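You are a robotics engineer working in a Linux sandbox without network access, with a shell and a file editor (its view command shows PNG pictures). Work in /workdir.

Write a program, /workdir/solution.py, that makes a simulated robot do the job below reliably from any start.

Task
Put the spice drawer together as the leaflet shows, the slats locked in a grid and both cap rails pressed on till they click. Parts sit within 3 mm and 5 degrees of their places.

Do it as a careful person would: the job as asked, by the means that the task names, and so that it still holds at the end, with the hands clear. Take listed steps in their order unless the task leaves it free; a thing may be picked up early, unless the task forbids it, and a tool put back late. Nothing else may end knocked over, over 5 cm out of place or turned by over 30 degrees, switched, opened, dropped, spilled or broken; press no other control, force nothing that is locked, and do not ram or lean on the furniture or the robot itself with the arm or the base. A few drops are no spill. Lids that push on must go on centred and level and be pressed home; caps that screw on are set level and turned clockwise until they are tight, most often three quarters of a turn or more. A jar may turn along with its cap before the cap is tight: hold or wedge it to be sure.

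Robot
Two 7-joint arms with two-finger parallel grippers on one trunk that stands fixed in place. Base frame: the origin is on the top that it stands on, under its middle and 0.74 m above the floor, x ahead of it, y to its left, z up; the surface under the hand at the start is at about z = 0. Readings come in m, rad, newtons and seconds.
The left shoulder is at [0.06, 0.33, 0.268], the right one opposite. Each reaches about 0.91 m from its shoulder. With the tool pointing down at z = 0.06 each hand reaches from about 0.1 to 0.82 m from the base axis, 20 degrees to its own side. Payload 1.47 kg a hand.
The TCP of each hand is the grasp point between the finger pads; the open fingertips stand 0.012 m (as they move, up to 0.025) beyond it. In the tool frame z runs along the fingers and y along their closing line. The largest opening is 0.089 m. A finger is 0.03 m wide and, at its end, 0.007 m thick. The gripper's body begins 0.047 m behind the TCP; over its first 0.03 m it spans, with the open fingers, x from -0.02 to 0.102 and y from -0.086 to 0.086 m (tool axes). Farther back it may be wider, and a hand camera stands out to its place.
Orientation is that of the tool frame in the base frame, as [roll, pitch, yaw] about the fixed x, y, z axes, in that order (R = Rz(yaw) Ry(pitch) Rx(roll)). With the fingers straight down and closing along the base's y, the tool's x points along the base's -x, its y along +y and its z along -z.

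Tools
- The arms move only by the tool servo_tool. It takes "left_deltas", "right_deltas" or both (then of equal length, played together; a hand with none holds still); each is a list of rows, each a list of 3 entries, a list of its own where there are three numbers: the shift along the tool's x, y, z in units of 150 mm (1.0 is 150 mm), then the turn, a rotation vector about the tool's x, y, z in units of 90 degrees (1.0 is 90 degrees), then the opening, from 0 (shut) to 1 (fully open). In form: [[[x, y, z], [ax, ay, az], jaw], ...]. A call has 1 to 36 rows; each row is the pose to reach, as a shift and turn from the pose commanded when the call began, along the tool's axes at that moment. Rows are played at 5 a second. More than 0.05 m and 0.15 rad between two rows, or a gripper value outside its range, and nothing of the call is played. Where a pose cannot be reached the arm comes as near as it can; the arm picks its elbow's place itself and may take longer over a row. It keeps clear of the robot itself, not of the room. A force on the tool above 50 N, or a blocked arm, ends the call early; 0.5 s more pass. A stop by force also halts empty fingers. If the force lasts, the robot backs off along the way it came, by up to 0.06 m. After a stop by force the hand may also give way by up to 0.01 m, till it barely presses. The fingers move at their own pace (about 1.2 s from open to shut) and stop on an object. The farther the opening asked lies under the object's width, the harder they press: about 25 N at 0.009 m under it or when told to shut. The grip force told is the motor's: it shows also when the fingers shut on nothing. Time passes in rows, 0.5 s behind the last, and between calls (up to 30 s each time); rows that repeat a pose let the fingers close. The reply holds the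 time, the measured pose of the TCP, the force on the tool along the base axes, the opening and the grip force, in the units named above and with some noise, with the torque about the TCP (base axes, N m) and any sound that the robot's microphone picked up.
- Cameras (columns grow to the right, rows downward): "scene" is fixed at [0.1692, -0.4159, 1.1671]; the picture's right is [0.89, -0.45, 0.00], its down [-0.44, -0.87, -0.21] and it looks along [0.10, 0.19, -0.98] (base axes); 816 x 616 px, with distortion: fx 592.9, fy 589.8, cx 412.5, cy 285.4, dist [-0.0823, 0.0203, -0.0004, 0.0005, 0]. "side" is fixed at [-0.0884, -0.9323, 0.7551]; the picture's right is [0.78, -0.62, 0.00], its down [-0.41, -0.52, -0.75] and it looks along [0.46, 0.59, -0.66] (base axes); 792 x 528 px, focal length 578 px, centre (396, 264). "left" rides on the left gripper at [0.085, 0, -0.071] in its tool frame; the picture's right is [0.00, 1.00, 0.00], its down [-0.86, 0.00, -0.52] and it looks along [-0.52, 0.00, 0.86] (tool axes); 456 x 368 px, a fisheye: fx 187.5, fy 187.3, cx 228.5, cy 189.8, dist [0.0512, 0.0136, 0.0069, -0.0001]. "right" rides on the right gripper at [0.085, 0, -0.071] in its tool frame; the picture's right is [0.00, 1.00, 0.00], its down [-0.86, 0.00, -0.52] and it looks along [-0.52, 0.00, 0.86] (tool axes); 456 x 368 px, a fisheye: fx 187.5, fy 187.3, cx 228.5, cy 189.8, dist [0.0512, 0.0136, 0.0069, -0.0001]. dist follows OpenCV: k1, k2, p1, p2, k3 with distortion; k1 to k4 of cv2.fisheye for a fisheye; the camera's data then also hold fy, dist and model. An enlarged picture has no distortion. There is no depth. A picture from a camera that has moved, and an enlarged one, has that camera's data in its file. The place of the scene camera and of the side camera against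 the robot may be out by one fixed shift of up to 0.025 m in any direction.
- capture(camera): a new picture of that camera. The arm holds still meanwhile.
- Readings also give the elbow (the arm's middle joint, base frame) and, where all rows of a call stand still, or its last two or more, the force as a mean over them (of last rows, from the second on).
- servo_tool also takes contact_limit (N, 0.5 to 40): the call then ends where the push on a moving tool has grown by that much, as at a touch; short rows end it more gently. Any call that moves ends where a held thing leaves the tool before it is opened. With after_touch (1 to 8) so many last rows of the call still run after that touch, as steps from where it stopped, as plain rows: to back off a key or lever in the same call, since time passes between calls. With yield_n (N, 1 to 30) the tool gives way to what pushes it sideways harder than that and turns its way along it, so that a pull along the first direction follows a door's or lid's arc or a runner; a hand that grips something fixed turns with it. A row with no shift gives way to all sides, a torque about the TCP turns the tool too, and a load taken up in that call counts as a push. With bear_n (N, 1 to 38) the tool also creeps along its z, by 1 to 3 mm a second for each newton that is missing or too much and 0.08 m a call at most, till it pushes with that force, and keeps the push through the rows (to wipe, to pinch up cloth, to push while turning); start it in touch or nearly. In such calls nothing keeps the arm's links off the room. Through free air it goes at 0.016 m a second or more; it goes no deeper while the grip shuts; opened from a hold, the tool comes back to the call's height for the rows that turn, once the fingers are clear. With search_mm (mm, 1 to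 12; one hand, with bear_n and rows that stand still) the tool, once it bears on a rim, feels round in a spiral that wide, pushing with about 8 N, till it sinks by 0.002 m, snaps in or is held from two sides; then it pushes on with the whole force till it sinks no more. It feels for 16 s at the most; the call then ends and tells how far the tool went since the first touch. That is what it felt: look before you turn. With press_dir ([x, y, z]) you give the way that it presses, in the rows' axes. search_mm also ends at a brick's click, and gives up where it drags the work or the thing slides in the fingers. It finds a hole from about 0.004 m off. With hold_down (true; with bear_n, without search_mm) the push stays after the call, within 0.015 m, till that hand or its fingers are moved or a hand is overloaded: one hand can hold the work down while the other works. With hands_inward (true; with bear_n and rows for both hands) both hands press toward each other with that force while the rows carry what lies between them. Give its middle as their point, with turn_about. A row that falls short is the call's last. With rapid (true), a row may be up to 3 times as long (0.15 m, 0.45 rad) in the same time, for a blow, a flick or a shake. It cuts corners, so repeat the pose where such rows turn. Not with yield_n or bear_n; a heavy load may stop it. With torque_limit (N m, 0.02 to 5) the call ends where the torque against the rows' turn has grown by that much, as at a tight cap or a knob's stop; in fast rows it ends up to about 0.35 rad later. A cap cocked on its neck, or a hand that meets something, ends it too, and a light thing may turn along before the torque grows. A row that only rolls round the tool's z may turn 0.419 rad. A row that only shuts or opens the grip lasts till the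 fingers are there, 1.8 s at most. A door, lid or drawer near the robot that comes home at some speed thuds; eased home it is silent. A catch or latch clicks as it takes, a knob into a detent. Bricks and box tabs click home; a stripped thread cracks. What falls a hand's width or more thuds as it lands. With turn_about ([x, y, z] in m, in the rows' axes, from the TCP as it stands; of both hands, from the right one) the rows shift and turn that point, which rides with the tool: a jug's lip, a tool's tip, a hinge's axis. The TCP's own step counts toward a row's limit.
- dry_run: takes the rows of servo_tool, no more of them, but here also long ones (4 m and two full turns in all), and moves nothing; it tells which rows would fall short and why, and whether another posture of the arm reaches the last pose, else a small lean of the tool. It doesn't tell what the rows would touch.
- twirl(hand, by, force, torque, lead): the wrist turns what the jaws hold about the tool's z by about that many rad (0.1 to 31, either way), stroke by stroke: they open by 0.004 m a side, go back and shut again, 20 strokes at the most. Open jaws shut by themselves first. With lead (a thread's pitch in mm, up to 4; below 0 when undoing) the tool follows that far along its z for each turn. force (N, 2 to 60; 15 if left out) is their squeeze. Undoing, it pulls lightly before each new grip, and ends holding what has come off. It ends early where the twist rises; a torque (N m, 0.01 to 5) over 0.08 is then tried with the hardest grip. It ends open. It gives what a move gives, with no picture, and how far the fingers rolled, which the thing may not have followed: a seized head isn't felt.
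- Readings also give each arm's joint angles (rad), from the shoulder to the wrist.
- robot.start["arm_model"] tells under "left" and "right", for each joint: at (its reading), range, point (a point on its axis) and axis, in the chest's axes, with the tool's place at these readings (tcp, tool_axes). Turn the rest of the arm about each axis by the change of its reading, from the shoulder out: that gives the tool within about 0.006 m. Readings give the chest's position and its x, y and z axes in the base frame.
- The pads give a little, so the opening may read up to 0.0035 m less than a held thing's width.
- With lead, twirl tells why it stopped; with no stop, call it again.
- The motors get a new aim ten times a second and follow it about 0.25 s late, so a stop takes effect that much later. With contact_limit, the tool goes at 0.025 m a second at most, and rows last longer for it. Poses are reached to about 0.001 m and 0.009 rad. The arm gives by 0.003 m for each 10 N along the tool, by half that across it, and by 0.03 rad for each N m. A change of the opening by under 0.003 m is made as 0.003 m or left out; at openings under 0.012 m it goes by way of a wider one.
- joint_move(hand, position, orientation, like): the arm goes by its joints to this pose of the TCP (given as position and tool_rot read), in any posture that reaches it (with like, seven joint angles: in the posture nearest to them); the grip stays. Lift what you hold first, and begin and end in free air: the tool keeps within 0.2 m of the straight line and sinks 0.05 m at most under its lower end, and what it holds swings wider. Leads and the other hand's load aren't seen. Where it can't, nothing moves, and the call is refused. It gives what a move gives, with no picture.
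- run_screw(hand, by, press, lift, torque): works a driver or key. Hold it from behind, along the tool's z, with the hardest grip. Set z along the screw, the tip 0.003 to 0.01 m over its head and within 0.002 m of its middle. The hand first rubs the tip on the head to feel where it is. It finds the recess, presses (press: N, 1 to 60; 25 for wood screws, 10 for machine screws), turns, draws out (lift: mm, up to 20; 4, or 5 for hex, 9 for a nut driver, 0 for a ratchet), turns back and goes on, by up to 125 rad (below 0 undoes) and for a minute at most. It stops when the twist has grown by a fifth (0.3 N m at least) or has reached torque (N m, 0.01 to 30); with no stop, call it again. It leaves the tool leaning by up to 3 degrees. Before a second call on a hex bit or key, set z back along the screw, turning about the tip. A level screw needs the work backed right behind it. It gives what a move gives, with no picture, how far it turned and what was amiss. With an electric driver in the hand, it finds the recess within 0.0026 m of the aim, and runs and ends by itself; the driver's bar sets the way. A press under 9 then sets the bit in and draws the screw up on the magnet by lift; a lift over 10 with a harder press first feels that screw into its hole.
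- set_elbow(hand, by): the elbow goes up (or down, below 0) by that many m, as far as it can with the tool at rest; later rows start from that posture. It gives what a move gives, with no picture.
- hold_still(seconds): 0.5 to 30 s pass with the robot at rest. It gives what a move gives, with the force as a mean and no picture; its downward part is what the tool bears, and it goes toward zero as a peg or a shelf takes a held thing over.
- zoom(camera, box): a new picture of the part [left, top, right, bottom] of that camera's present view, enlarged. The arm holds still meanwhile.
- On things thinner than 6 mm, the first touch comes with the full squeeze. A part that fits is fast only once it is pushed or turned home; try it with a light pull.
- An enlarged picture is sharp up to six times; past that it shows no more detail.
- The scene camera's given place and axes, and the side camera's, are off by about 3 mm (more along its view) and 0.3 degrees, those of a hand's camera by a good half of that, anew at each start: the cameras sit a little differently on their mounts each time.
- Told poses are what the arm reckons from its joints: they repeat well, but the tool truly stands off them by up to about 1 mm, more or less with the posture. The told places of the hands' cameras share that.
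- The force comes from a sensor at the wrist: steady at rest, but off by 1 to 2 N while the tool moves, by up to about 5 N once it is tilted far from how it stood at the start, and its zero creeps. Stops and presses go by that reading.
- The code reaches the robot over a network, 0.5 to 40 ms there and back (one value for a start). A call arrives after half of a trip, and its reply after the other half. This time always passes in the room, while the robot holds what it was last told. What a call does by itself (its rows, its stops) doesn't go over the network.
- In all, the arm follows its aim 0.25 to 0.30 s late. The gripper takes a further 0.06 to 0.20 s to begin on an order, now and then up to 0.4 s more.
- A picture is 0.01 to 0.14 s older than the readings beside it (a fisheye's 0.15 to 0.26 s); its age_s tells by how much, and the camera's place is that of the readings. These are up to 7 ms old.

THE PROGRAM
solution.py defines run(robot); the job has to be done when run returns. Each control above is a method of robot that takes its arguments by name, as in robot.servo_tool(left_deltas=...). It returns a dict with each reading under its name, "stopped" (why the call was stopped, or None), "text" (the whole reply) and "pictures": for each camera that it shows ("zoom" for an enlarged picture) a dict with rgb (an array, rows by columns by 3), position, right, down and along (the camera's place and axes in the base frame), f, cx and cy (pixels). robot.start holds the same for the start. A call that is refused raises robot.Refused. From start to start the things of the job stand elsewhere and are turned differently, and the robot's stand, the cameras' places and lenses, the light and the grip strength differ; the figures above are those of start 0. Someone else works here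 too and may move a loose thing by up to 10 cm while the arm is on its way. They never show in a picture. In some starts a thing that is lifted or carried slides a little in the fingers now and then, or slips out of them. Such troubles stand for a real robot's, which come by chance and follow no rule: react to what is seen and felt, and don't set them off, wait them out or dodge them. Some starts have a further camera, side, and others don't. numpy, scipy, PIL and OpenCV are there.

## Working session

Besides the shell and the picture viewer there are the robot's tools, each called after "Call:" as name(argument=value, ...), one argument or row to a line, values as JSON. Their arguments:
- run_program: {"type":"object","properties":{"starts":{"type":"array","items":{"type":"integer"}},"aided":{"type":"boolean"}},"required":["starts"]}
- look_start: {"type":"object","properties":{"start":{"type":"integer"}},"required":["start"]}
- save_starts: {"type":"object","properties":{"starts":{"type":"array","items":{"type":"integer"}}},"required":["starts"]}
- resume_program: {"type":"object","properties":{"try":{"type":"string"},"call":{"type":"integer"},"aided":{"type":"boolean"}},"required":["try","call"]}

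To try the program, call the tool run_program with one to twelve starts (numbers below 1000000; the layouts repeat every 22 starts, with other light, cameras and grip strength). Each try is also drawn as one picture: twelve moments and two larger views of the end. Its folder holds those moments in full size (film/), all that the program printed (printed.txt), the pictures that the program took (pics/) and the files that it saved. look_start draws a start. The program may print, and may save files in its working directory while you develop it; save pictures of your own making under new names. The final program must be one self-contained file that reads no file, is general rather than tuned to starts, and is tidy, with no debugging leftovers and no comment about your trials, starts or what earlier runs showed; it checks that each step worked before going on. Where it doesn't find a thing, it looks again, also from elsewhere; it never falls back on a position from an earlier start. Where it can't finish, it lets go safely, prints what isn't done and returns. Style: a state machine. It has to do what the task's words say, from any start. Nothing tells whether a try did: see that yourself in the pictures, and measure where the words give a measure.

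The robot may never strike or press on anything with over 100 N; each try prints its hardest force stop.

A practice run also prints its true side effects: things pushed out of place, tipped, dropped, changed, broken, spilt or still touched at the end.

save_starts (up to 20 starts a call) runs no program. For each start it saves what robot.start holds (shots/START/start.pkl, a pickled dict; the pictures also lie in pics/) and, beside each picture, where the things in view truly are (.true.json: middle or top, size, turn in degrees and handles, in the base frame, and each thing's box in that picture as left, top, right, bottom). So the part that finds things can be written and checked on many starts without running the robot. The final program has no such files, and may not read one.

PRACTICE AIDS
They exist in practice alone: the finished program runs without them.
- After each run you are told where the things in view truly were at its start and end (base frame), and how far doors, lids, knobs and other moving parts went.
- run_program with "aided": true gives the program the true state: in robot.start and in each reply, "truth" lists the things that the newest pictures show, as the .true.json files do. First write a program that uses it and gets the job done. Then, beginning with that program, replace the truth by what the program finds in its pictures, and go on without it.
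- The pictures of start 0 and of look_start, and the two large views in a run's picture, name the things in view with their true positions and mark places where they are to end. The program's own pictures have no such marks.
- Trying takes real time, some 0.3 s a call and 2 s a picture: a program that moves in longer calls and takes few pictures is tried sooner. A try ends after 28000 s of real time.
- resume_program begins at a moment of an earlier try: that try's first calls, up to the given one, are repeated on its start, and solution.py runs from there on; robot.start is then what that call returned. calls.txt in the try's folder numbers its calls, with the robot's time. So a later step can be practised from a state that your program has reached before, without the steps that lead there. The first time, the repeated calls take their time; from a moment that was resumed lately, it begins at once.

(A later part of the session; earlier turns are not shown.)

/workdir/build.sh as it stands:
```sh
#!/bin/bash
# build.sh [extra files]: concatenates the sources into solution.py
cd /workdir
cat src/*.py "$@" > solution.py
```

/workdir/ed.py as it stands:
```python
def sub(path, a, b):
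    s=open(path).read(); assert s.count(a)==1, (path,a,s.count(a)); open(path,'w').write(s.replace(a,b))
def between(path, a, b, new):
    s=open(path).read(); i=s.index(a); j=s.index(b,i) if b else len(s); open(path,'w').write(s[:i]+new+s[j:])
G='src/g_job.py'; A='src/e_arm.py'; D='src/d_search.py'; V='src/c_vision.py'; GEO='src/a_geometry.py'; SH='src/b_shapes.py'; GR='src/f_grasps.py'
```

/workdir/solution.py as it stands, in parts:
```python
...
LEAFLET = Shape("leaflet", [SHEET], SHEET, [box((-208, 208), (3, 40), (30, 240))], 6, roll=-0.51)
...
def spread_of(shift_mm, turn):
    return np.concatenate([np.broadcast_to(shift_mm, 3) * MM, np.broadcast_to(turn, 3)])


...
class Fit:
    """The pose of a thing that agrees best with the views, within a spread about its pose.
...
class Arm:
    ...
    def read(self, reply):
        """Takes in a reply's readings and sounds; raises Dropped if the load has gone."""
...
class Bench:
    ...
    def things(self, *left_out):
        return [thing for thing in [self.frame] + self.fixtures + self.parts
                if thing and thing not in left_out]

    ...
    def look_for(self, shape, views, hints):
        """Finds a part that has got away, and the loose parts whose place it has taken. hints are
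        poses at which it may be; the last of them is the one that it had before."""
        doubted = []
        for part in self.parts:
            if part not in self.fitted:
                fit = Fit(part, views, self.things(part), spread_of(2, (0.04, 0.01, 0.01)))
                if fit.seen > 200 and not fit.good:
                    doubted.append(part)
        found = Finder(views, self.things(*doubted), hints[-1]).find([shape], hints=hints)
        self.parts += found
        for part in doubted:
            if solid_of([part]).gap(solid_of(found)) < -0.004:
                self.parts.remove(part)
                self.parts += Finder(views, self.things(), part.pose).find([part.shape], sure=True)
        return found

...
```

```bash
cd /workdir && sed -n 1,20p runs/041_start20/log.txt | cut -c1-200; grep -n "fit leaflet" runs/037_start20/log.txt | head -20 | cut -c1-200; for r in runs/037_* runs/036_*; do echo $r; grep "fit leaflet" $r/log.txt | awk '{for(i=1;i<=NF;i++) if($i=="sup") printf "%s/%s ", $(i+1), $(i+5)}' | cut -c1-400; echo; done; cat src/b_shapes.py
```

```text
HAND_OVER [the far long slat] call 582 t=1214 cpu=0
    fit long slat v0-0 (379.9 -26.1 239.4 | 45.20 0.70 179.06) step [ -2.2   1.5  -0.1   3.8  -4.  -15.7] sup 0.46 end 0.19 n 216 ev 24
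    grasp right q 3 along 110 open 78 w 54.1 (110.0 12.1 27.0 | 90.00 0.00 0.00)
HAND_OVER [the far long slat] call 595 t=1248 cpu=2
    fit long slat v1-1 (379.9 -27.1 239.1 | 45.53 0.69 179.27) step [ -2.2   1.8  -1.    9.6  -1.6 -13. ] sup 0.48 end 0.25 n 216 ev 28
    grasp right q 3 along 110 open 78 w 54.1 (110.0 12.1 27.0 | 90.00 0.00 0.00)
RESTAGE [the far long slat] call 609 t=1279 cpu=3
LOCATE [the far long slat] call 616 t=1304 cpu=9
    fit long slat v2-2 (541.6 98.1 22.1 | 89.90 0.39 134.10) step [  0.8  -0.1  -2.4   0.  -17.5  -0.1] sup 0.16 end 0.11 n 189 ev -36
SEARCH [the far long slat] call 622 t=1326 cpu=10
    fit frame v3-9 (317.3 -179.6 -0.0 | 0.00 -0.00 0.17) step [ 3.1  0.2 -0.   0.  -0.  -1.1] sup 0.51 end 0.44 n 1388 ev 228
    fit leaflet v3-9 (512.6 -161.5 -2.7 | -27.20 0.46 -87.60) step [-1.1  0.4 -3.1 45.1 10.7 -2.3] sup 0.23 end 0.26 n 1033 ev -125
    fit cap rail v3-9 (363.2 280.4 2.6 | -0.98 0.39 -170.77) step [  0.2  -3.3   2.  -17.1  11.7  12.4] sup 0.24 end 0.32 n 1335 ev -152
    fit cap rail v3-9 (273.6 -645.3 -1.8 | -0.62 0.13 -8.75) step [  0.1   0.8  -2.2 -10.6  -1.4  -0.3] sup 0.49 end 0.31 n 108 ev 15
    fit long slat v3-9 (349.1 -179.2 8.1 | 0.93 0.80 89.88) step [ 0.7  1.2  0.1 16.3 14.  -5.2] sup 0.20 end 0.18 n 419 ev -64
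    fit long slat v3-9 (329.9 -384.9 6.9 | 0.45 -0.33 0.07) step [-0.2 -0.5  1.1  7.4 -5.7 -0.5] sup 0.21 end 0.15 n 74 ev -11
    fit long slat v3-9 (538.0 101.3 27.6 | 92.11 0.36 134.18) step [  5.6   4.4  -2.7  38.5 -16.1   0.8] sup 0.20 end 0.14 n 2067 ev -320
    fit long slat v3-9 (472.9 163.2 9.3 | 90.21 0.40 124.76) step [ 0.  -1.4 -0.1 32.8  1.9 17.1] sup 0.82 end 0.70 n 2075 ev 970
    fit long slat v3-9 (517.3 193.9 9.0 | -89.53 0.22 124.75) step [-0.1  0.   0.   4.6  0.3 -3.1] sup 0.71 end 0.42 n 2075 ev 744
    fit long slat v3-9 (472.9 163.2 9.1 | 90.00 0.29 124.75) step [-0.  -0.1 -0.   0.  -0.2  1.9] sup 0.82 end 0.70 n 2076 ev 970
7:    fit leaflet v0-13 (508.4 -164.4 4.2 | -29.78 -0.02 -87.19) step [ 0.2  2.  -1.4 -9.8  1.7 -3.6] sup 0.74 end 0.76 n 1274 ev 498
138:    fit leaflet v23-29 (509.6 -164.4 3.8 | -29.14 0.03 -87.07) step [-0.  -0.4  0.4 11.1 -0.3  2.3] sup 0.89 end 0.88 n 747 ev 401
196:    fit leaflet v37-43 (509.1 -165.6 1.5 | -29.70 -0.25 -87.22) step [ 0.8  1.7 -2.   1.5 -3.2 -2.4] sup 0.88 end 0.86 n 681 ev 363
256:    fit leaflet v51-57 (508.5 -164.4 3.9 | -29.58 0.09 -87.07) step [-0.  -0.3 -0.1  3.5  0.5  2.8] sup 0.91 end 0.93 n 870 ev 485
310:    fit leaflet v65-71 (509.3 -164.3 5.1 | -29.88 0.09 -87.05) step [-0.1  0.6  1.2 -1.8  0.4  3.2] sup 0.89 end 0.89 n 904 ev 490
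334:    fit leaflet v74-80 (509.6 -164.3 4.4 | -29.92 0.04 -87.22) step [ 0.1  1.3  0.8 -2.4  1.1  0.1] sup 0.83 end 0.80 n 1050 ev 509
385:    fit leaflet v88-94 (509.7 -164.3 3.4 | -29.37 0.02 -87.16) step [-0.1  0.5  0.1  7.2  0.3  0.7] sup 0.90 end 0.86 n 640 ev 352
405:    fit leaflet v96-102 (509.4 -164.0 4.2 | -29.76 0.05 -87.16) step [-0.3  0.8  0.6  0.4  0.7  1.1] sup 0.88 end 0.87 n 700 ev 374
459:    fit leaflet v110-116 (508.6 -165.5 2.5 | -29.16 0.06 -86.93) step [ 0.8 -0.7 -1.2 10.9 -1.   4.6] sup 0.86 end 0.85 n 704 ev 360
runs/037_start10
0.82/1324 0.91/691 0.89/364 0.92/822 0.95/884 0.92/873 0.93/872 0.91/871 

runs/037_start13
0.68/1270 0.93/799 0.82/509 0.88/824 0.87/827 0.88/800 0.84/751 0.84/581 0.89/417 0.78/707 0.77/779 

runs/037_start17
0.89/1311 0.93/767 0.84/596 0.94/807 0.93/731 0.93/760 0.90/815 0.91/818 0.83/500 0.90/405 

runs/037_start20
0.74/1274 0.89/747 0.88/681 0.91/870 0.89/904 0.83/1050 0.90/640 0.88/700 0.86/704 

runs/037_start3
0.75/1271 0.91/733 0.94/843 0.81/901 0.91/661 0.89/758 0.89/906 0.88/620 0.87/698 0.74/1270 0.89/668 0.83/756 0.94/235 0.92/777 0.90/658 0.92/660 0.95/879 0.93/879 0.95/879 0.94/879 0.67/877 0.90/757 0.90/665 

runs/037_start5
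0.82/1332 0.88/765 0.80/775 0.93/892 0.90/707 0.89/607 0.93/664 0.93/756 0.84/361 0.86/352 0.83/447 0.85/437 0.83/451 0.82/452 0.83/451 0.84/449 0.83/450 0.84/460 0.83/454 0.83/453 

runs/036_start22
0.73/1345 0.91/792 0.84/568 

runs/036_start25
0.85/1270 0.96/239 0.95/248 0.94/253 0.95/248 

runs/036_start35
0.82/1261 

runs/036_start36
0.70/1269 



# ---------------------------------------------------------------- the kit and the gripper (mm)

PANEL_AT = 105.0
SHORT_AT = (-67.5, 0.0, 67.5)
LONG_AT = (33.5, -33.5)
WALL_AT = 138.0
FLOOR_TOP, PANEL_TOP, WALL_TOP, RAIL_FOOT, RACK_FOOT = 8.0, 78.0, 90.0, 79.0, 5.0
LEAD_IN = 1.3


def between_slots(ends, slots, widen=0.0):
    """The ranges that are left between two ends by slots, each given as (middle, width)."""
    cuts = [middle + side * (width / 2 + widen) for middle, width in slots for side in (-1, 1)]
    cuts = sorted(cuts + list(ends))
    return list(zip(cuts[::2], cuts[1::2]))


def slotted(half_length, slots, y, root, mouth):
    """A strip from height root to height mouth, cut by slots that widen at the mouth."""
    ends, neck = (-half_length, half_length), mouth - 3 * np.sign(mouth - root)
    return ([box(x, y, (root, neck)) for x in between_slots(ends, slots)]
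            + [box(x, y, (neck, mouth)) for x in between_slots(ends, slots, LEAD_IN)])


def frame_shape():
    grooves = [(side * PANEL_AT, 13) for side in (-1, 1)] + [(x, 7) for x in LONG_AT]
    boxes = [box((-120, 120), (-144, 144), (2, FLOOR_TOP))]
    mat_and_runners = [box((-135, 135), (-165, 165), (0, 2))]
    for side in (-1, 1):
        boxes += [box((-120, 120), (137 * side, 144 * side), (FLOOR_TOP, WALL_TOP))]
        boxes += slotted(120, grooves, (132 * side, 137 * side), FLOOR_TOP, WALL_TOP)
        mat_and_runners += [box((-112, 112), (144 * side, 150 * side), (25, 60))]
    return Shape("frame", boxes, box((-120, 120), (-144, 144), (2, WALL_TOP)), mat_and_runners, 7)


def rack_shape(low, high):
    """The two combs that hold a part upright, in the part's axes; low and high are its faces."""
    pieces = [((low - 21, high + 21), (-RACK_FOOT, 0)), ((low - 21, low - 0.5), (0, 18)),
              ((high + 0.5, high + 21), (0, 18))]
    boxes = [box((38 * side, 62 * side), y, z) for side in (-1, 1) for y, z in pieces]
    return Shape("rack", boxes, boxes[0])


SHORT_SLOTS = [(y, 7) for y in SHORT_AT]
PANEL = [box((-136, 136), (-6, 2), (0, 70))] + slotted(136, SHORT_SLOTS, (2, 6), 0, 70)
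FACE = box((-155, 155), (-34, -18), (0, 100))
FACING = ([box((-110, 110), (-18, -6), (0, 64)), box((-155, 155), (-32, -18), (0, 100))]
          + [box((-155, 155), (-34, -32), z) for z in ((0, 22), (78, 100))]
          + [box((125 * side, 155 * side), (-34, -32), (22, 78)) for side in (-1, 1)])
KNOB = box((-13, 13), (-50, -34), (37, 63))

FRAME = frame_shape()
BACK = Shape("back panel", PANEL, box((-136, 136), (-6, 6), (0, 70)))
FRONT = Shape("front", PANEL + FACING, FACE, [KNOB], aside=0,
              handles=[box((-136, 136), (-18, 6), (0, 70)), KNOB])
SHORT = Shape("short slat", [box((-101.5, 101.5), (-3, 3), (0, 27))]
              + slotted(101.5, [(x, 7) for x in LONG_AT], (-3, 3), 27, 54),
              box((-101.5, 101.5), (-3, 3), (0, 54)))
LONG = Shape("long slat", [box((-136, 136), (-3, 3), (27, 54))]
             + slotted(136, SHORT_SLOTS, (-3, 3), 27, 0), box((-136, 136), (-3, 3), (0, 54)),
             lead=35)
RAIL = Shape("cap rail", [box((-120, 120), (-9, 9), (11, 14))]
             + [box((-120, 120), (6.2 * side, 9 * side), (0, 11)) for side in (-1, 1)],
             box((-120, 120), (-9, 9), (0, 14)), lead=10)
BAR = box((-80, 80), (-4, 4), (0, 21))
BATTEN = Shape("batten", [BAR], BAR)
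RACKS = {BACK: rack_shape(-6, 6), FRONT: rack_shape(-34, 6), SHORT: rack_shape(-3, 3),
         LONG: rack_shape(-3, 3)}
SHEET = box((-210, 210), (-1, 1), (0, 297))
LEAFLET = Shape("leaflet", [SHEET], SHEET, [box((-208, 208), (3, 40), (30, 240))], 6, roll=-0.51)
TABLE = Obstacle(np.eye(4), np.array([box((-500, 1200), (-1200, 1200), (-100, 0))]))
FARTHEST = 0.72  # no hand or load goes farther ahead of the base
BEYOND = Obstacle(pose_of((FARTHEST, 0, 0)), np.array([box((0, 200), (-1200, 1200), (0, 1200))]))
PILLAR = np.array([box((-65, 65), (-65, 65), (0, 380))])
UPPER_ARM = np.array([box((-55, 55), (-125, 125), (200, 340)),
                      box((-200, 65), (-90, 90), (340, 680))])

FULL_OPENING = 0.089
CAMERA = np.array([[0, -0.855, -0.519, 0.085],
                   [1, 0, 0, 0],
                   [0, -0.519, 0.855, -0.071],
                   [0, 0, 0, 1]])


def tip_reach(opening):
    """How far the fingertips stand beyond the TCP at an opening."""
    return np.interp(opening / MM, (0, 27, 55, 72, 89), (25, 24, 20.5, 17, 11.5)) * MM


def finger_boxes(opening):
    half, tip = opening / MM / 2, tip_reach(opening) / MM
    knuckle = 55 + 0.75 * half
    return np.array([piece for side in (-1, 1) for piece in (
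        box((-15.5, 15.5), (side * half, side * (half + 7)), (tip - 9, tip)),
        box((-15.5, 15.5), (side * half, side * (half + 13)), (tip - 40, tip - 9)),
        box((-15, 15), (side * (half + 3), side * (half + 24)), (tip - 72, tip - 38)),
        box((-9, 9), (side * (half + 10), side * knuckle), (tip - 100, tip - 54)))])


PALM = np.array([box((-26, 26), (-53, 53), (-100, -47)), box((-38, 38), (-53, 53), (-190, -100))])
HOUSING = np.array([box((26, 111), (-17, 17), (-130, -66)), box((-65, -26), (-20, 20), (-125, -80)),
                    box((-60, 60), (-60, 60), (-300, -190))])


def hand_boxes(opening):
    return np.concatenate([finger_boxes(opening), PALM, HOUSING])
```

```bash
cd /workdir && cat src/c_vision.py; cat src/e_arm.py
```

```text
# ---------------------------------------------------------------- pictures and edge fitting

EDGE_CONTRAST = 0.02  # the slope of brightness, against brightness, at which an edge counts half
DARK = 30  # added to brightness, so that the grain in dark parts does not pass for edges
BENEFIT = 0.04  # the support that a fit may lack and still be preferred for its plainer pose


def spread_of(shift_mm, turn):
    return np.concatenate([np.broadcast_to(shift_mm, 3) * MM, np.broadcast_to(turn, 3)])


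class View:
    """An enlarged picture of a hand's camera; it follows that camera's calibration."""

    def __init__(self, picture, arm):
        self.arm = arm
        self.told = np.eye(4)
        self.told[:3] = np.transpose([picture[k] for k in ("right", "down", "along", "position")])
        self.told[:3, :3] = Rotation.from_matrix(self.told[:3, :3]).as_matrix()
        self.focal = float(picture["f"])
        self.centre = np.array([picture["cx"], picture["cy"]]) - 0.5
        self.image = picture["rgb"].astype(np.float32)
        self.size = np.array(self.image.shape[1::-1])
        self.gripper = arm.pose, np.concatenate([finger_boxes(arm.width), PALM])

    @property
    def pose(self):
        return self.told @ self.arm.mount

    def project(self, points):
        """Pixels and depths of points of the base frame."""
        pose = self.pose
        local = (points - pose[:3, 3]) @ pose[:3, :3]
        depth = np.maximum(local[..., 2], 1e-3)
        return self.centre + self.focal * local[..., :2] / depth[..., None], depth

    def rays(self, pixels):
        """The rays through pixels, of depth one."""
        flat = (pixels - self.centre) / self.focal
        return np.concatenate([flat, np.ones_like(flat[..., :1])], axis=-1) @ self.pose[:3, :3].T

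    def inside(self, pixels, margin=4):
        return ((pixels > margin) & (pixels < self.size - 1 - margin)).all(axis=-1)

    def visible(self, thing, others):
        """Indices of the thing's edge points that this view shows."""
        shape, eye = thing.shape, self.pose[:3, 3]
        points = apply(thing.pose, shape.points + 0.25 * MM * shape.outward)
        rays = points - eye
        sideways = np.abs((unit(rays) * (shape.tangents @ thing.pose[:3, :3].T)).sum(axis=1)) < 0.95
        chosen = np.nonzero(self.inside(self.project(points)[0]) & sideways)[0]
        chosen = chosen[Solid(thing.placed).first_hit(eye, rays[chosen])[0] > 1]
        hit = solid_of(others, self.gripper).first_hit(eye, rays[chosen])[0]
        return chosen[hit > 1 - 2 * MM / np.linalg.norm(rays[chosen], axis=1)]

    @cached_property
    def segments(self):
        """The picture's straight edges, as pairs of pixels."""
        grey = np.clip(112 * np.log(1 + self.image / DARK).mean(axis=2), 0, 255).astype(np.uint8)
        found = cv2.createLineSegmentDetector(cv2.LSD_REFINE_STD, 0.8, 0.6, 1.0).detect(grey)[0]
        found = np.zeros((0, 2, 2)) if found is None else found.reshape(-1, 2, 2).astype(float)
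        return found[np.linalg.norm(found[:, 1] - found[:, 0], axis=1) > 7]

    def edges_near(self, pixels, along, stretch, reach, count=4):
        """Offsets (px, along the normal) and strengths (0 to 1) of the edges near each pixel."""
        normal = along[:, ::-1] * (-1, 1)
        steps = np.arange(-reach - 3, reach + 4)
        sweep = np.linspace(-0.5, 0.5, 7)[:, None] * (stretch[:, None] * along)[:, None]
        grid = pixels[:, None, None] + steps[:, None, None] * normal[:, None, None] + sweep[:, None]
        grid = grid.reshape(len(pixels), -1, 2).astype(np.float32)
        strip = cv2.remap(self.image, grid, None, cv2.INTER_LINEAR, borderMode=cv2.BORDER_REPLICATE)
        strip = strip.reshape(len(pixels), len(steps), -1, 3).mean(axis=2)
        slope = (2 * (strip[:, 3:-1] - strip[:, 1:-3]) + strip[:, 4:] - strip[:, :-4]) / 8
        slope = np.sqrt((slope ** 2).mean(axis=2))
        before, here, after = slope[:, :-2], slope[:, 1:-1], slope[:, 2:]
        peak = (here >= before) & (here > after)
        offset = steps[3:-3] + 0.5 * (before - after) / np.minimum(before - 2 * here + after, -1e-9)
        faint = EDGE_CONTRAST * (strip[:, 3:-3].mean(axis=2) + DARK)
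        strength = np.where(peak, here ** 2 / (here ** 2 + faint ** 2), 0)
        best = np.argsort(-strength * (1 - 0.3 * np.abs(steps[3:-3]) / reach), axis=1)[:, :count]
        return (np.take_along_axis(np.where(peak, offset, 0), best, 1),
                np.take_along_axis(strength, best, 1))


class Match:
    """A thing's visible edge points, each with the edges that the views show near it.

    Offsets are in metres at the point's depth. A step is a shift and a turn of the thing in its
    own axes, about the pivot; slopes tells how a step moves each point across its edge.
    """

    def __init__(self, thing, views, others, spread, pivot):
        shape, turn = thing.shape, thing.pose[:3, :3]
        rows = [(np.zeros((0, 6)), np.zeros((0, 4)), np.zeros((0, 4)), np.zeros(0),
                 np.zeros(0, int), np.zeros(0, int))]
        for number, view in enumerate(views):
            index = view.visible(thing, others)
            if len(index) == 0:
                continue
            points = apply(thing.pose, shape.points[index])
            pixels, depth = view.project(points)
            ahead = view.project(points + 3 * MM * shape.tangents[index] @ turn.T)[0] - pixels
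            along, pixel_size = unit(ahead), depth / view.focal
            normal = along[:, ::-1] * (-1, 1)
            lean = -((pixels - view.centre) * normal).sum(axis=1) / view.focal
            across = np.column_stack([normal, lean]) @ view.pose[:3, :3].T @ turn
            slopes = np.hstack([across, np.cross(shape.points[index] - pivot, across)])
            reach = (2.5 * np.linalg.norm(slopes * spread, axis=1) + MM) / pixel_size
            stretch = np.clip(np.linalg.norm(ahead, axis=1), 4, 14)
            offsets, strengths = view.edges_near(pixels, along, stretch,
                                                 int(np.clip(reach.max(), 4, 90)))
            rows.append((slopes, offsets * pixel_size[:, None], strengths,
                         np.hypot(0.3 * MM, 0.6 * pixel_size), index, np.full(len(index), number)))
        (self.slopes, self.offsets, self.strengths, self.blur, self.index,
         self.view) = map(np.concatenate, zip(*rows))
        self.crosswise = shape.tangents[self.index, 0] == 0

    def agreement(self, step, slack):
        """How well each point meets each of its edges after a step."""
        miss = self.offsets - (self.slopes @ step)[:, None]
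        return self.strengths * np.exp(-0.5 * miss ** 2 / (self.blur ** 2 + slack ** 2)[:, None])

    def best_of(self, steps, slack, spread):
        """The step, of many, that a sample of the points agrees with best."""
        stride = 1 + len(self.blur) // 500
        moves = (steps @ self.slopes[::stride].T).astype(np.float32)
        blur = (2 * (self.blur[::stride] ** 2 + slack ** 2)).astype(np.float32)
        agreement = np.zeros_like(moves)
        for offsets, strengths in zip(*(a[::stride].T.astype(np.float32)
                                        for a in (self.offsets, self.strengths))):
            misses = (offsets - moves) ** 2 / blur
            np.maximum(agreement, strengths / (1 + misses / 2) ** 2, out=agreement)
        unlikely = 0.5 * ((steps / spread) ** 2).sum(axis=1)
        return steps[np.argmax(stride * agreement.sum(axis=1) - unlikely)]

    def pull(self, step, slack):
        """Each point's wanted offset and its weight, for a least squares step."""
        agreement = self.agreement(step, slack)
        best = agreement.argmax(axis=1)[:, None]
        weight = np.take_along_axis(agreement, best, 1)[:, 0] / (self.blur ** 2 + slack ** 2)
        return np.take_along_axis(self.offsets, best, 1)[:, 0], weight


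class Fit:
    """The pose of a thing that agrees best with the views, within a spread about its pose.

    spread holds the doubt in the shift along and the turn about the thing's own axes. support
    is the share of its visible edges that the views show, end_support that of its cross edges;
    cov is the doubt that is left, as a covariance.
    """

    def __init__(self, thing, views, others, spread, pivot=None):
        spread = np.asarray(spread, float)
        pivot = thing.shape.middle if pivot is None else pivot
        self.pose, self.support, self.end_support, self.seen = thing.pose, 0.0, 0.0, 0
        self.cov, taken = np.diag(spread ** 2), np.zeros(6)
        for narrowing in (1.0, 0.3, 0.0):
            guess = Thing(thing.shape, self.pose)
            self.match = Match(guess, views, others, narrowing * spread, pivot)
            if len(self.match.blur) < 10:
                return
            step = self._search(spread, taken) if narrowing == 1 else np.zeros(6)
            step = self._polish(step, spread, taken, 0)
            taken += step
            self.pose = self.pose @ pose_of(pivot + step[:3], step[3:]) @ pose_of(-pivot)
        agreement = self.match.agreement(step, 0).max(axis=1)
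        ends = agreement[self.match.crosswise]
        self.support, self.seen = agreement.mean(), len(agreement)
        self.end_support = ends.sum() / max(len(ends), 4)

    @property
    def good(self):
        return self.support > 0.42 and self.end_support > 0.3

    @property
    def sure(self):
        return self.support > 0.57 and self.end_support > 0.48

    @property
    def evidence(self):
        return self.seen * (self.support - 0.35)

    def _search(self, spread, taken):
        """A step found by ever closer random trials and by scans along each axis."""
        match, random, step = self.match, np.random.default_rng(0), np.zeros(6)
        size = np.median(np.linalg.norm(match.slopes * spread, axis=1))
        for scale, count in ((1.2, 600), (0.4, 200), (0.15, 100)):
            trials = np.vstack([step, step + scale * spread * random.normal(size=(count, 6))])
            step = match.best_of(trials, 0.15 * scale * size, spread)
        step = self._polish(step, spread, taken, 0.1 * size)
        for axis in range(6):
            trials = np.tile(step, (62, 1))
            trials[1:, axis] = np.linspace(-2.5, 2.5, 61) * spread[axis]
            step = match.best_of(trials, 0.04 * size, spread)
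        return step

    def _polish(self, step, spread, taken, slack):
        """The step after a few rounds of weighted least squares."""
        slopes = self.match.slopes
        for _ in range(6):
            wanted, weight = self.match.pull(step, slack)
            weighted = 0.2 * slopes.T * weight
            stiffness = weighted @ slopes + np.diag(spread ** -2.0)
            step = np.linalg.solve(stiffness, weighted @ wanted - taken / spread ** 2)
        self.cov = np.linalg.inv(stiffness)
        return step


def fit_mounts(frame, views, others):
    """Finds how the cameras sit on the hands, and the frame's pose, from views all round it."""
    arms = list(dict.fromkeys(view.arm for view in views))
    pivot, wobble = frame.shape.middle, np.diag(spread_of(0.3, 0.001) ** 2)
    prior = np.concatenate([spread_of((5, 5, 0.3), (0.001, 0.001, 0.02))]
                           + [spread_of((1.5, 1.5, 3), 0.003)] * len(arms)) ** -2.0
    for spread in (spread_of(3, 0.006), spread_of(1, 0.003)):
        middle = frame.pose @ pose_of(pivot)
        stiffness = np.diag(prior)
        pull = -prior * np.concatenate([(0, 0, frame.pose[2, 3], 0, 0, 0)]
                                       + [step_between(np.eye(4), arm.mount) for arm in arms])
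        for view in views:
            fit = Fit(frame, [view], others, spread)
            lever, first = transport(inverse(middle) @ view.pose), 6 + 6 * arms.index(view.arm)
            slopes = np.eye(6, len(prior))
            slopes[:, first:first + 6] = -lever
            weighted = slopes.T @ np.linalg.inv(fit.cov + lever @ wobble @ lever.T)
            stiffness += weighted @ slopes
            pull += weighted @ step_between(middle, fit.pose @ pose_of(pivot))
        steps = [pose_of(*step) for step in np.linalg.solve(stiffness, pull).reshape(-1, 2, 3)]
        frame.pose = levelled(middle @ steps[0] @ pose_of(-pivot))
        for arm, step in zip(arms, steps[1:]):
            arm.mount = arm.mount @ step


# ---------------------------------------------------------------- the arms

HAND_DOWN = np.diag([-1.0, 1.0, -1.0, 1.0])
WRIST_OFFSET = (0.076, 0.247)  # from the TCP to the wrist's middle: aside and back
NEAREST = 0.185  # how near the hand may come to its shoulder, seen from above
FOLDED, FULL_STRETCH = 0.14, 0.638  # from the shoulder to the wrist: elbow nearly shut, and open
ROW_TURN = 0.13
CLEARANCE = 0.028  # what a move through the air keeps off things
GIVE, TWIST_GIVE = 0.3 * MM, 0.03  # how far the arm gives for each N and N m


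class Dropped(Exception):
    """The held part has left the fingers."""


class Blocked(Exception):
    """A move through free air has ended before its goal."""


def hand_pose(position, yaw):
    """The tool pointing down; at yaw 0 its camera is on the side of the base's -x."""
    return pose_of(position, (0, 0, yaw)) @ HAND_DOWN


def backed(pose, length):
    """A tool's pose drawn back along its fingers."""
    return pose @ pose_of((0, 0, -length))


def line(start, goal, step):
    """A straight path, without its start, in steps that fit into the robot's rows."""
    rows = max(distance(start, goal) / step, angle_between(start, goal) / ROW_TURN, 1)
    count = int(np.ceil(rows))
    return [blend(start, goal, (k + 1) / count) for k in range(count)]


class Arm:
    """One arm: its last readings, the pose it was last sent to (aim), its load and its camera."""

    def __init__(self, robot, name):
        self.robot, self.name = robot, name
        self.shoulder = np.array(robot.start["arm_model"][name]["point"][0][:2])
        self.height = robot.start["chest position"][2]
        self.side = np.sign(self.shoulder[1])
        self.mount, self.held, self.hold, self.clicks = np.eye(4), None, None, 0
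        self.read(robot.start)
        self.aim, self.opening = self.pose, FULL_OPENING

    @property
    def hand(self):
        return Obstacle(self.pose, hand_boxes(self.width))

    @property
    def foot(self):
        return Obstacle(pose_of((*self.shoulder, 0)), PILLAR)

    @property
    def upper_arm(self):
        bearing = self.bearing(self.pose[:3, 3])
        return Obstacle(pose_of((*self.shoulder, 0), (0, 0, bearing)), UPPER_ARM)

    @property
    def home(self):
        return hand_pose((0.28, self.shoulder[1] + 0.23 * self.side, 0.33), PI)

    def read(self, reply):
        """Takes in a reply's readings and sounds; raises Dropped if the load has gone."""
        self.pose = pose_of(reply[self.name + "_position"])
        self.pose[:3, :3] = Rotation.from_euler("xyz", reply[self.name + "_tool_rot"]).as_matrix()
        self.width = reply[self.name + "_grip_width"]
        self.load = np.r_[reply[self.name + "_contact_force"], reply[self.name + "_torque"]]
        self.stopped = reply.get("stopped") or ""
        heard = " ".join(text for text in reply.get("text", "").splitlines()
                         if text.startswith("heard"))
        self.clicks += ("snap" in heard) - ("pop" in heard)
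        if self.held:
            self.held.pose = self.pose @ self.hold
            if self.width < 3 * MM or "left the tool" in self.stopped:
                self.held, self.aim = None, self.pose if self.stopped else self.aim
                raise Dropped

    def rows(self, path):
        """A path as the robot's rows; their turns run on past half a revolution."""
        rows, last = [], np.zeros(3)
        for pose in path:
            shift, turn = step_between(self.aim, pose).reshape(2, 3)
            last = min((turn + 2 * PI * k * unit(turn) for k in (0, -1, 1)),
                       key=lambda vector: np.linalg.norm(vector - last))
            rows.append([(shift / 0.15).tolist(), (last / (PI / 2)).tolist(),
                         float(self.opening / FULL_OPENING)])
        return {self.name + "_deltas": rows}

    def play(self, path, **options):
        """Goes through the poses of a path; tells whether the tool got to its end."""
        for first in range(0, len(path), 36):
            piece, start = path[first:first + 36], self.aim
            try:
                reply = self.robot.servo_tool(**self.rows(piece), **options)
            except self.robot.Refused:
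                return False
            self.aim = piece[-1]
            self.read(reply)
            if "on the row's line" in reply["text"]:
                self.aim = min(line(start, piece[-1], 0.2 * MM),
                               key=lambda pose: distance(pose, self.pose))
                return False
            allowed = 0.008 + 0.0004 * np.linalg.norm(self.load[:3])
            if (self.stopped or angle_between(self.pose, self.aim) > 0.06
                    or distance(self.pose, self.aim) > allowed):
                self.aim = self.pose
                return False
        return True

    def go(self, path):
        """Goes through free air; raises Blocked if the tool does not get to the path's end."""
        path = [self.aim] + [self.drawn_in(pose) for pose in path + path[-1:] * 2]
        steps = [step for start, goal in zip(path, path[1:]) for step in line(start, goal, 0.045)]
        if not self.play(steps):
            raise Blocked

    def glide(self, goal, step=0.025):
        self.go(line(self.aim, goal, step))

    def feel(self, goal, force):
        """Goes slowly towards a goal; tells whether it met something on the way."""
        return not self.play(line(self.aim, goal, 0.004) + [goal] * 2, contact_limit=force)

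    def grip(self, opening):
        self.opening = opening
        self.play([self.aim])
        self.play([self.aim] * 3)

    def take(self, thing, hold):
        self.held, self.hold = thing, hold
        thing.pose = self.pose @ hold

    def let_go(self, opening):
        self.held = None
        self.grip(min(opening, FULL_OPENING))

    def eased(self, load):
        """The aim, shifted level and turned about the upright as far as a load bends the arm."""
        shift = GIVE * np.where(np.abs(load[:2]) > 1, np.clip(load[:2], -6, 6), 0)
        return self.shifted(shift, TWIST_GIVE * load[5] * (abs(load[5]) > 0.08))

    def steered(self, goal, points):
        """The aim, corrected so that points that ride with the tool come over their goals."""
        miss = (apply(goal, points) - apply(self.pose, points)).mean(axis=0)
        twist = (self.pose[:3, :3] @ turn_between(self.pose, goal))[2]
        return self.shifted(0.7 * miss[:2], 0.5 * twist)

    def shifted(self, shift, twist):
        place = self.aim[:3, 3]
        return pose_of(place + (*shift, 0), (0, 0, twist)) @ pose_of(-place) @ self.aim

    def bearing(self, position):
        offset = position[:2] - self.shoulder
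        return np.arctan2(offset[1], offset[0])

    def split(self, pose):
        """A pose as the wrist's turn (0 to 2 pi, with its stops at both ends), yaw and lean."""
        _, _, z, w = Rotation.from_matrix((pose @ HAND_DOWN)[:3, :3]).as_quat()
        bearing = self.bearing(pose[:3, 3])
        wrist = (2 * np.arctan2(z, w) - bearing) % (2 * PI)
        return wrist, bearing + wrist, turn_between(hand_pose((0, 0, 0), bearing + wrist), pose)

    def slack(self, pose):
        """How much farther the arm could stretch at a pose."""
        x, y, z = apply(inverse(pose), (*self.shoulder, self.height))
        return FULL_STRETCH - np.hypot(np.hypot(x, y) - WRIST_OFFSET[0], z + WRIST_OFFSET[1])

    def drawn_in(self, pose):
        """A pose, drawn in as far as the arm's length and the workspace's far side ask."""
        for _ in range(3):
            shift = unit(pose[:2, 3] - self.shoulder) * min(self.slack(pose), 0)
            pose = pose_of((*shift, 0)) @ pose
        return pose_of((min(FARTHEST - self.body(pose).farthest, 0), 0, 0)) @ pose

    def may_reach(self, pose, wrist_margin=0.3):
        """Whether a pose is within the arm's and the wrist's range, and off the other shoulder."""
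        tool, camera, wrist = apply(pose, [(0, 0, 0), (0.11, 0, -0.1), (0, 0, -0.2)])[:, :2]
        other = self.shoulder * (1, -1)
        return (np.linalg.norm(wrist - self.shoulder) > NEAREST and self.slack(pose) > 0.005
                and np.linalg.norm(tool - other) > 0.2 and np.linalg.norm(camera - other) > 0.148
                and abs(self.split(pose)[0] - PI) < PI - wrist_margin)

    def at_ease(self, pose):
        """Whether a pose is in reach with the wrist and the elbow well off their stops."""
        return self.may_reach(pose) and self.slack(pose) < FULL_STRETCH - FOLDED

    def kept_in_reach(self, pose):
        """The nearest pose that is in reach, and well away from both shoulders."""
        for shoulder in (self.shoulder, self.shoulder * (1, -1)):
            offset = pose[:2, 3] - shoulder
            shift = unit(offset) * max(NEAREST + 0.05 - np.linalg.norm(offset), 0)
            pose = pose_of((*shift, 0)) @ pose
        return self.drawn_in(pose)

    def polar(self, pose):
        """A pose as its radius and bearing from the shoulder, its height, yaw and lean."""
        _, yaw, lean = self.split(pose)
        radius = np.linalg.norm(pose[:2, 3] - self.shoulder)
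        return np.array([radius, self.bearing(pose[:3, 3]), pose[2, 3], yaw, *lean])

    def sweep(self, start, goal, step=0.033):
        """A path that swings round the shoulder and turns the way the wrist allows."""
        first, last, path = self.polar(start), self.polar(goal), []
        change = last - first
        length = np.linalg.norm(change[:3] * (1, max(first[0], last[0]), 1))
        turn = abs(change[3]) + np.linalg.norm(change[4:])
        count = int(np.ceil(max(length / step, turn / ROW_TURN, 1)))
        for radius, bearing, z, yaw, *lean in np.linspace(first, last, count + 1)[1:]:
            x, y = self.shoulder + radius * np.array([np.cos(bearing), np.sin(bearing)])
            path.append(hand_pose((x, y, z), yaw) @ pose_of(turn=lean))
        return path

    def body(self, pose):
        """The hand and its load, with the tool at a pose."""
        load = [(pose @ self.hold, self.held.shape.boxes)] if self.held else []
        return Solid((pose, hand_boxes(max(self.opening, self.width))), *load)

    def gaps(self, path, solid):
        """How far, up to the clearance that is wanted, the hand and its load keep off a solid."""
        return np.array([min(CLEARANCE, self.body(pose).gap(solid)) for pose in path])

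    def can_reach(self, poses):
        """Whether the arm can go through these poses in turn, by a dry run."""
        path = [step for start, goal in zip([self.aim] + poses, poses)
                for step in self.sweep(start, goal)[::-6][::-1]]
        try:
            return "every row is in reach" in self.robot.dry_run(**self.rows(path[-36:]))["text"]
        except self.robot.Refused:
            return False

    def straighten(self):
        """Brings the elbow back over the line from the shoulder to the tool."""
        bearing, wrist = self.bearing(self.aim[:3, 3]), self.split(self.aim)[0]
        like = np.array([-self.side * bearing, -0.4, 0, 2.2, 0, 1.2, self.side * (wrist - PI)])
        try:
            self.read(self.robot.joint_move(
                hand=self.name, position=self.aim[:3, 3].tolist(), like=like.tolist(),
                orientation=Rotation.from_matrix(self.aim[:3, :3]).as_euler("xyz").tolist()))
        except self.robot.Refused:
            return
        if self.stopped:
            self.aim = self.pose

    def look(self, points, margin=0.012):
        """An enlarged picture that holds the points, as far as the camera sees them."""
        local = apply(inverse(self.pose @ CAMERA), points)
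        off_axis = np.arctan2(np.linalg.norm(local[:, :2], axis=1), local[:, 2])
        lens = self.robot.start["pictures"][self.name]
        radius = off_axis * np.polyval([*lens["dist"][::-1], 1], np.minimum(off_axis, 1.2) ** 2)
        pixels = (lens["cx"], lens["cy"]) + lens["f"] * radius[:, None] * unit(local[:, :2])
        size = np.array(lens["rgb"].shape[1::-1])
        pixels = np.clip(pixels, (0.14 * size[0], 0), (0.86 * size[0], 0.8 * size[1]))
        pad = lens["f"] * margin / np.linalg.norm(local, axis=1).min()
        low, high = pixels.min(axis=0) - pad, pixels.max(axis=0) + pad
        half = np.clip((high - low) / 2, 38, size / 2)
        middle = np.clip((low + high) / 2, half, size - half)
        window = np.concatenate([middle - half, middle + half]).astype(int)
        reply = self.robot.zoom(camera=self.name, box=window.tolist())
        return View(reply["pictures"]["zoom"], self)
```

```bash
cd /workdir && python - <<'EOF'
from ed import *
sub(G, """            if part not in self.fitted:
                fit = Fit(part, views, self.things(part), spread_of(2, (0.04, 0.01, 0.01)))""",
"""            if part not in self.fitted and part.shape is not LEAFLET:
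                fit = Fit(part, views, self.things(part), spread_of(2, (0.04, 0.01, 0.01)))""")
EOF
cp -r src src_bak7; ./build.sh tail_dev.py && python -c "import ast;ast.parse(open('solution.py').read())" && grep -c "_RESUME = " solution.py; grep -n "_STATES, _RESUME" solution.py
```

```text
1
2048:_STATES, _RESUME = [], None
```

Call:
run_program(
  starts=[37,38,39,40,41,42,43,44],
)

```text
start 37: the program ran to its end; ended at 785 s after 439 calls; force stops 0; side effects: none; picture: runs/042_start37/film.png
truly, at the start (base frame, m): drawer back panel middle [0.33, 0.025, 0.04], turned 180.0 degrees; spice drawer front middle [0.33, -0.499, 0.055], turned 0.0 degrees; short divider slat middle [0.33, 0.078, 0.032], turned 0.0 degrees; short divider slat middle [0.33, 0.126, 0.032], turned 0.0 degrees; short divider slat middle [0.33, 0.174, 0.032], turned 0.0 degrees; long divider slat middle [0.33, -0.385, 0.032], turned 0.0 degrees; long divider slat middle [0.33, -0.433, 0.032], turned 0.0 degrees; cap rail middle [0.281, 0.296, 0.007], turned -101.0 degrees; cap rail middle [0.354, -0.646, 0.007], turned 116.0 degrees; drawer leaflet middle [0.614, -0.166, 0.133], turned -89.0 degrees; drawer frame middle [0.315, -0.18, 0.046], turned -90.0 degrees
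truly, at the end (base frame, m): drawer back panel middle [0.419, -0.18, 0.043], turned 90.0 degrees; spice drawer front middle [0.188, -0.181, 0.058], turned -90.0 degrees; short divider slat middle [0.314, -0.247, 0.035], turned 0.0 degrees; short divider slat middle [0.314, -0.18, 0.035], turned 0.0 degrees; short divider slat middle [0.314, -0.113, 0.035], turned 0.0 degrees; long divider slat middle [0.347, -0.18, 0.035], turned 90.0 degrees; long divider slat middle [0.281, -0.18, 0.035], turned 90.0 degrees; cap rail middle [0.314, -0.042, 0.086], turned -90.0 degrees; cap rail middle [0.315, -0.318, 0.086], turned 90.0 degrees
The drawer is assembled.
extra {'align': 3, 'insert': 2} t=784 cpu=61

start 38: the program ran to its end; ended at 1220 s after 618 calls; force stops 0; side effects: none; picture: runs/042_start38/film.png
truly, at the start (base frame, m): drawer back panel middle [0.328, 0.025, 0.04], turned 180.0 degrees; spice drawer front middle [0.33, -0.499, 0.055], turned 0.0 degrees; short divider slat middle [0.33, 0.078, 0.032], turned 0.0 degrees; short divider slat middle [0.33, 0.126, 0.032], turned 0.0 degrees; short divider slat middle [0.33, 0.174, 0.032], turned 0.0 degrees; long divider slat middle [0.33, -0.385, 0.032], turned 0.0 degrees; long divider slat middle [0.33, -0.433, 0.032], turned 0.0 degrees; cap rail middle [0.334, 0.249, 0.007], turned -93.0 degrees; cap rail middle [0.31, -0.557, 0.007], turned -89.0 degrees; drawer frame middle [0.315, -0.18, 0.046], turned -90.0 degrees; drawer leaflet middle [0.608, -0.097, 0.133], turned -90.0 degrees
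truly, at the end (base frame, m): drawer back panel middle [0.419, -0.18, 0.043], turned 90.0 degrees; spice drawer front middle [0.188, -0.18, 0.058], turned -90.0 degrees; short divider slat middle [0.315, -0.247, 0.035], turned 0.0 degrees; short divider slat middle [0.315, -0.18, 0.035], turned 0.0 degrees; short divider slat middle [0.315, -0.113, 0.035], turned 0.0 degrees; long divider slat middle [0.349, -0.18, 0.035], turned 90.0 degrees; long divider slat middle [0.282, -0.18, 0.035], turned 90.0 degrees; cap rail middle [0.315, -0.042, 0.086], turned -90.0 degrees; cap rail middle [0.315, -0.318, 0.086], turned -90.0 degrees
The drawer is assembled.
extra {'survey': 2, 'identify': 2, 'locate': 5, 'pick': 5, 'align': 2, 'insert': 1, 'DROPPED': 3, 'search': 4, 'restage': 1} t=1220 cpu=160

start 39: the program ran to its end; ended at 937 s after 490 calls; force stops 0; side effects: none; picture: runs/042_start39/film.png
truly, at the start (base frame, m): drawer back panel middle [0.33, 0.025, 0.04], turned 180.0 degrees; spice drawer front middle [0.33, -0.499, 0.055], turned 0.0 degrees; short divider slat middle [0.33, 0.078, 0.032], turned 0.0 degrees; short divider slat middle [0.33, 0.126, 0.032], turned 0.0 degrees; short divider slat middle [0.33, 0.174, 0.032], turned 0.0 degrees; long divider slat middle [0.33, -0.385, 0.032], turned 0.0 degrees; long divider slat middle [0.33, -0.433, 0.032], turned 0.0 degrees; cap rail middle [0.3, 0.297, 0.007], turned 107.0 degrees; cap rail middle [0.4, -0.645, 0.007], turned 85.0 degrees; drawer frame middle [0.315, -0.18, 0.046], turned -90.0 degrees; drawer leaflet middle [0.601, -0.125, 0.133], turned -93.0 degrees
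truly, at the end (base frame, m): drawer back panel middle [0.419, -0.18, 0.043], turned 90.0 degrees; spice drawer front middle [0.189, -0.18, 0.058], turned -90.0 degrees; short divider slat middle [0.315, -0.247, 0.035], turned 0.0 degrees; short divider slat middle [0.315, -0.18, 0.035], turned 0.0 degrees; short divider slat middle [0.315, -0.113, 0.035], turned 0.0 degrees; long divider slat middle [0.349, -0.18, 0.035], turned 90.0 degrees; long divider slat middle [0.282, -0.18, 0.035], turned 90.0 degrees; cap rail middle [0.315, -0.042, 0.086], turned 90.0 degrees; cap rail middle [0.315, -0.318, 0.086], turned 90.0 degrees
The drawer is assembled.
extra {'locate': 4, 'search': 4} t=937 cpu=107

start 40: the program ran to its end; ended at 794 s after 435 calls; force stops 0; side effects: none; picture: runs/042_start40/film.png
truly, at the start (base frame, m): drawer back panel middle [0.33, 0.025, 0.04], turned 180.0 degrees; spice drawer front middle [0.33, -0.499, 0.055], turned 0.0 degrees; short divider slat middle [0.33, 0.078, 0.032], turned 0.0 degrees; short divider slat middle [0.33, 0.126, 0.032], turned 0.0 degrees; short divider slat middle [0.33, 0.174, 0.032], turned 0.0 degrees; long divider slat middle [0.33, -0.385, 0.032], turned 0.0 degrees; long divider slat middle [0.33, -0.433, 0.032], turned 0.0 degrees; cap rail middle [0.341, 0.326, 0.007], turned 97.0 degrees; cap rail middle [0.336, -0.685, 0.007], turned -114.0 degrees; drawer leaflet middle [0.593, -0.079, 0.133], turned -90.0 degrees; drawer frame middle [0.315, -0.18, 0.046], turned -90.0 degrees
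truly, at the end (base frame, m): drawer back panel middle [0.419, -0.181, 0.043], turned 90.0 degrees; spice drawer front middle [0.188, -0.18, 0.058], turned -90.0 degrees; short divider slat middle [0.315, -0.248, 0.035], turned 0.0 degrees; short divider slat middle [0.315, -0.181, 0.035], turned 0.0 degrees; short divider slat middle [0.315, -0.113, 0.035], turned 0.0 degrees; long divider slat middle [0.348, -0.18, 0.035], turned 90.0 degrees; long divider slat middle [0.281, -0.18, 0.035], turned 90.0 degrees; cap rail middle [0.315, -0.042, 0.086], turned 90.0 degrees; cap rail middle [0.315, -0.318, 0.086], turned -90.0 degrees
The drawer is assembled.
extra {'locate': 1, 'pick': 1, 'DROPPED': 1, 'search': 1} t=794 cpu=78

start 41: the program ran to its end; ended at 727 s after 399 calls; force stops 0; side effects: none; picture: runs/042_start41/film.png
truly, at the start (base frame, m): drawer back panel middle [0.33, 0.025, 0.04], turned -180.0 degrees; spice drawer front middle [0.33, -0.499, 0.055], turned 0.0 degrees; short divider slat middle [0.33, 0.078, 0.032], turned 0.0 degrees; short divider slat middle [0.33, 0.126, 0.032], turned 0.0 degrees; short divider slat middle [0.33, 0.174, 0.032], turned 0.0 degrees; long divider slat middle [0.33, -0.385, 0.032], turned 0.0 degrees; long divider slat middle [0.33, -0.433, 0.032], turned 0.0 degrees; cap rail middle [0.345, 0.309, 0.007], turned -128.0 degrees; cap rail middle [0.415, -0.616, 0.007], turned -58.0 degrees; drawer leaflet middle [0.597, -0.149, 0.133], turned -85.0 degrees; drawer frame middle [0.315, -0.18, 0.046], turned -90.0 degrees
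truly, at the end (base frame, m): drawer back panel middle [0.419, -0.179, 0.043], turned 90.0 degrees; spice drawer front middle [0.189, -0.18, 0.058], turned -90.0 degrees; short divider slat middle [0.315, -0.246, 0.035], turned 0.0 degrees; short divider slat middle [0.315, -0.179, 0.035], turned 0.0 degrees; short divider slat middle [0.315, -0.112, 0.035], turned 0.0 degrees; long divider slat middle [0.349, -0.18, 0.035], turned 90.0 degrees; long divider slat middle [0.281, -0.18, 0.035], turned 90.0 degrees; cap rail middle [0.315, -0.042, 0.086], turned -90.0 degrees; cap rail middle [0.315, -0.318, 0.086], turned -90.0 degrees
The drawer is assembled.
extra {} t=727 cpu=57

start 42: the program ran to its end; ended at 738 s after 399 calls; force stops 0; side effects: none; picture: runs/042_start42/film.png
truly, at the start (base frame, m): drawer back panel middle [0.33, 0.025, 0.04], turned 180.0 degrees; spice drawer front middle [0.33, -0.499, 0.055], turned 0.0 degrees; short divider slat middle [0.33, 0.078, 0.032], turned 0.0 degrees; short divider slat middle [0.33, 0.126, 0.032], turned 0.0 degrees; short divider slat middle [0.33, 0.174, 0.032], turned 0.0 degrees; long divider slat middle [0.33, -0.385, 0.032], turned 0.0 degrees; long divider slat middle [0.33, -0.433, 0.032], turned 0.0 degrees; cap rail middle [0.363, 0.276, 0.007], turned -82.0 degrees; cap rail middle [0.273, -0.646, 0.007], turned 81.0 degrees; drawer leaflet middle [0.604, -0.161, 0.133], turned -87.0 degrees; drawer frame middle [0.315, -0.18, 0.046], turned -90.0 degrees
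truly, at the end (base frame, m): drawer back panel middle [0.419, -0.18, 0.043], turned 90.0 degrees; spice drawer front middle [0.189, -0.182, 0.058], turned -90.0 degrees; short divider slat middle [0.315, -0.248, 0.035], turned 0.0 degrees; short divider slat middle [0.315, -0.181, 0.035], turned 0.0 degrees; short divider slat middle [0.315, -0.114, 0.035], turned 0.0 degrees; long divider slat middle [0.349, -0.181, 0.035], turned 90.0 degrees; long divider slat middle [0.281, -0.181, 0.035], turned 90.0 degrees; cap rail middle [0.315, -0.043, 0.086], turned -90.0 degrees; cap rail middle [0.315, -0.319, 0.086], turned 90.0 degrees
The drawer is assembled.
extra {} t=738 cpu=65

start 43: the program ran to its end; ended at 862 s after 497 calls; force stops 0; side effects: none; picture: runs/042_start43/film.png
truly, at the start (base frame, m): drawer back panel middle [0.33, 0.025, 0.04], turned -180.0 degrees; spice drawer front middle [0.33, -0.499, 0.055], turned 0.0 degrees; short divider slat middle [0.33, 0.078, 0.032], turned 0.0 degrees; short divider slat middle [0.33, 0.126, 0.032], turned 0.0 degrees; short divider slat middle [0.33, 0.174, 0.032], turned 0.0 degrees; long divider slat middle [0.33, -0.385, 0.032], turned 0.0 degrees; long divider slat middle [0.33, -0.433, 0.032], turned 0.0 degrees; cap rail middle [0.363, 0.26, 0.007], turned -105.0 degrees; cap rail middle [0.416, -0.572, 0.007], turned 85.0 degrees; drawer leaflet middle [0.608, -0.187, 0.133], turned -87.0 degrees; drawer frame middle [0.315, -0.18, 0.046], turned -90.0 degrees
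truly, at the end (base frame, m): drawer back panel middle [0.42, -0.181, 0.043], turned 90.0 degrees; spice drawer front middle [0.189, -0.181, 0.058], turned -90.0 degrees; short divider slat middle [0.316, -0.247, 0.035], turned 0.0 degrees; short divider slat middle [0.316, -0.18, 0.035], turned 0.0 degrees; short divider slat middle [0.315, -0.113, 0.035], turned 0.0 degrees; long divider slat middle [0.349, -0.181, 0.035], turned 90.0 degrees; long divider slat middle [0.282, -0.181, 0.035], turned 90.0 degrees; cap rail middle [0.315, -0.042, 0.086], turned -90.0 degrees; cap rail middle [0.315, -0.318, 0.086], turned 90.0 degrees
The drawer is assembled.
extra {'align': 6, 'insert': 5} t=862 cpu=65

start 44: the program ran to its end; ended at 747 s after 403 calls; force stops 0; side effects: none; picture: runs/042_start44/film.png
truly, at the start (base frame, m): drawer back panel middle [0.33, 0.025, 0.04], turned 180.0 degrees; spice drawer front middle [0.33, -0.499, 0.055], turned 0.0 degrees; short divider slat middle [0.33, 0.078, 0.032], turned 0.0 degrees; short divider slat middle [0.33, 0.126, 0.032], turned 0.0 degrees; short divider slat middle [0.33, 0.174, 0.032], turned 0.0 degrees; long divider slat middle [0.33, -0.385, 0.032], turned 0.0 degrees; long divider slat middle [0.33, -0.433, 0.032], turned 0.0 degrees; cap rail middle [0.39, 0.282, 0.007], turned -108.0 degrees; cap rail middle [0.36, -0.682, 0.007], turned 91.0 degrees; drawer leaflet middle [0.589, -0.135, 0.133], turned -93.0 degrees; drawer frame middle [0.315, -0.18, 0.046], turned -90.0 degrees
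truly, at the end (base frame, m): drawer back panel middle [0.419, -0.181, 0.043], turned 90.0 degrees; spice drawer front middle [0.189, -0.181, 0.058], turned -90.0 degrees; short divider slat middle [0.315, -0.247, 0.035], turned 0.0 degrees; short divider slat middle [0.315, -0.18, 0.035], turned 0.0 degrees; short divider slat middle [0.315, -0.113, 0.035], turned 0.0 degrees; long divider slat middle [0.349, -0.18, 0.035], turned 90.0 degrees; long divider slat middle [0.281, -0.181, 0.035], turned 90.0 degrees; cap rail middle [0.315, -0.042, 0.086], turned -90.0 degrees; cap rail middle [0.315, -0.318, 0.086], turned 90.0 degrees
The drawer is assembled.
extra {} t=747 cpu=68
```

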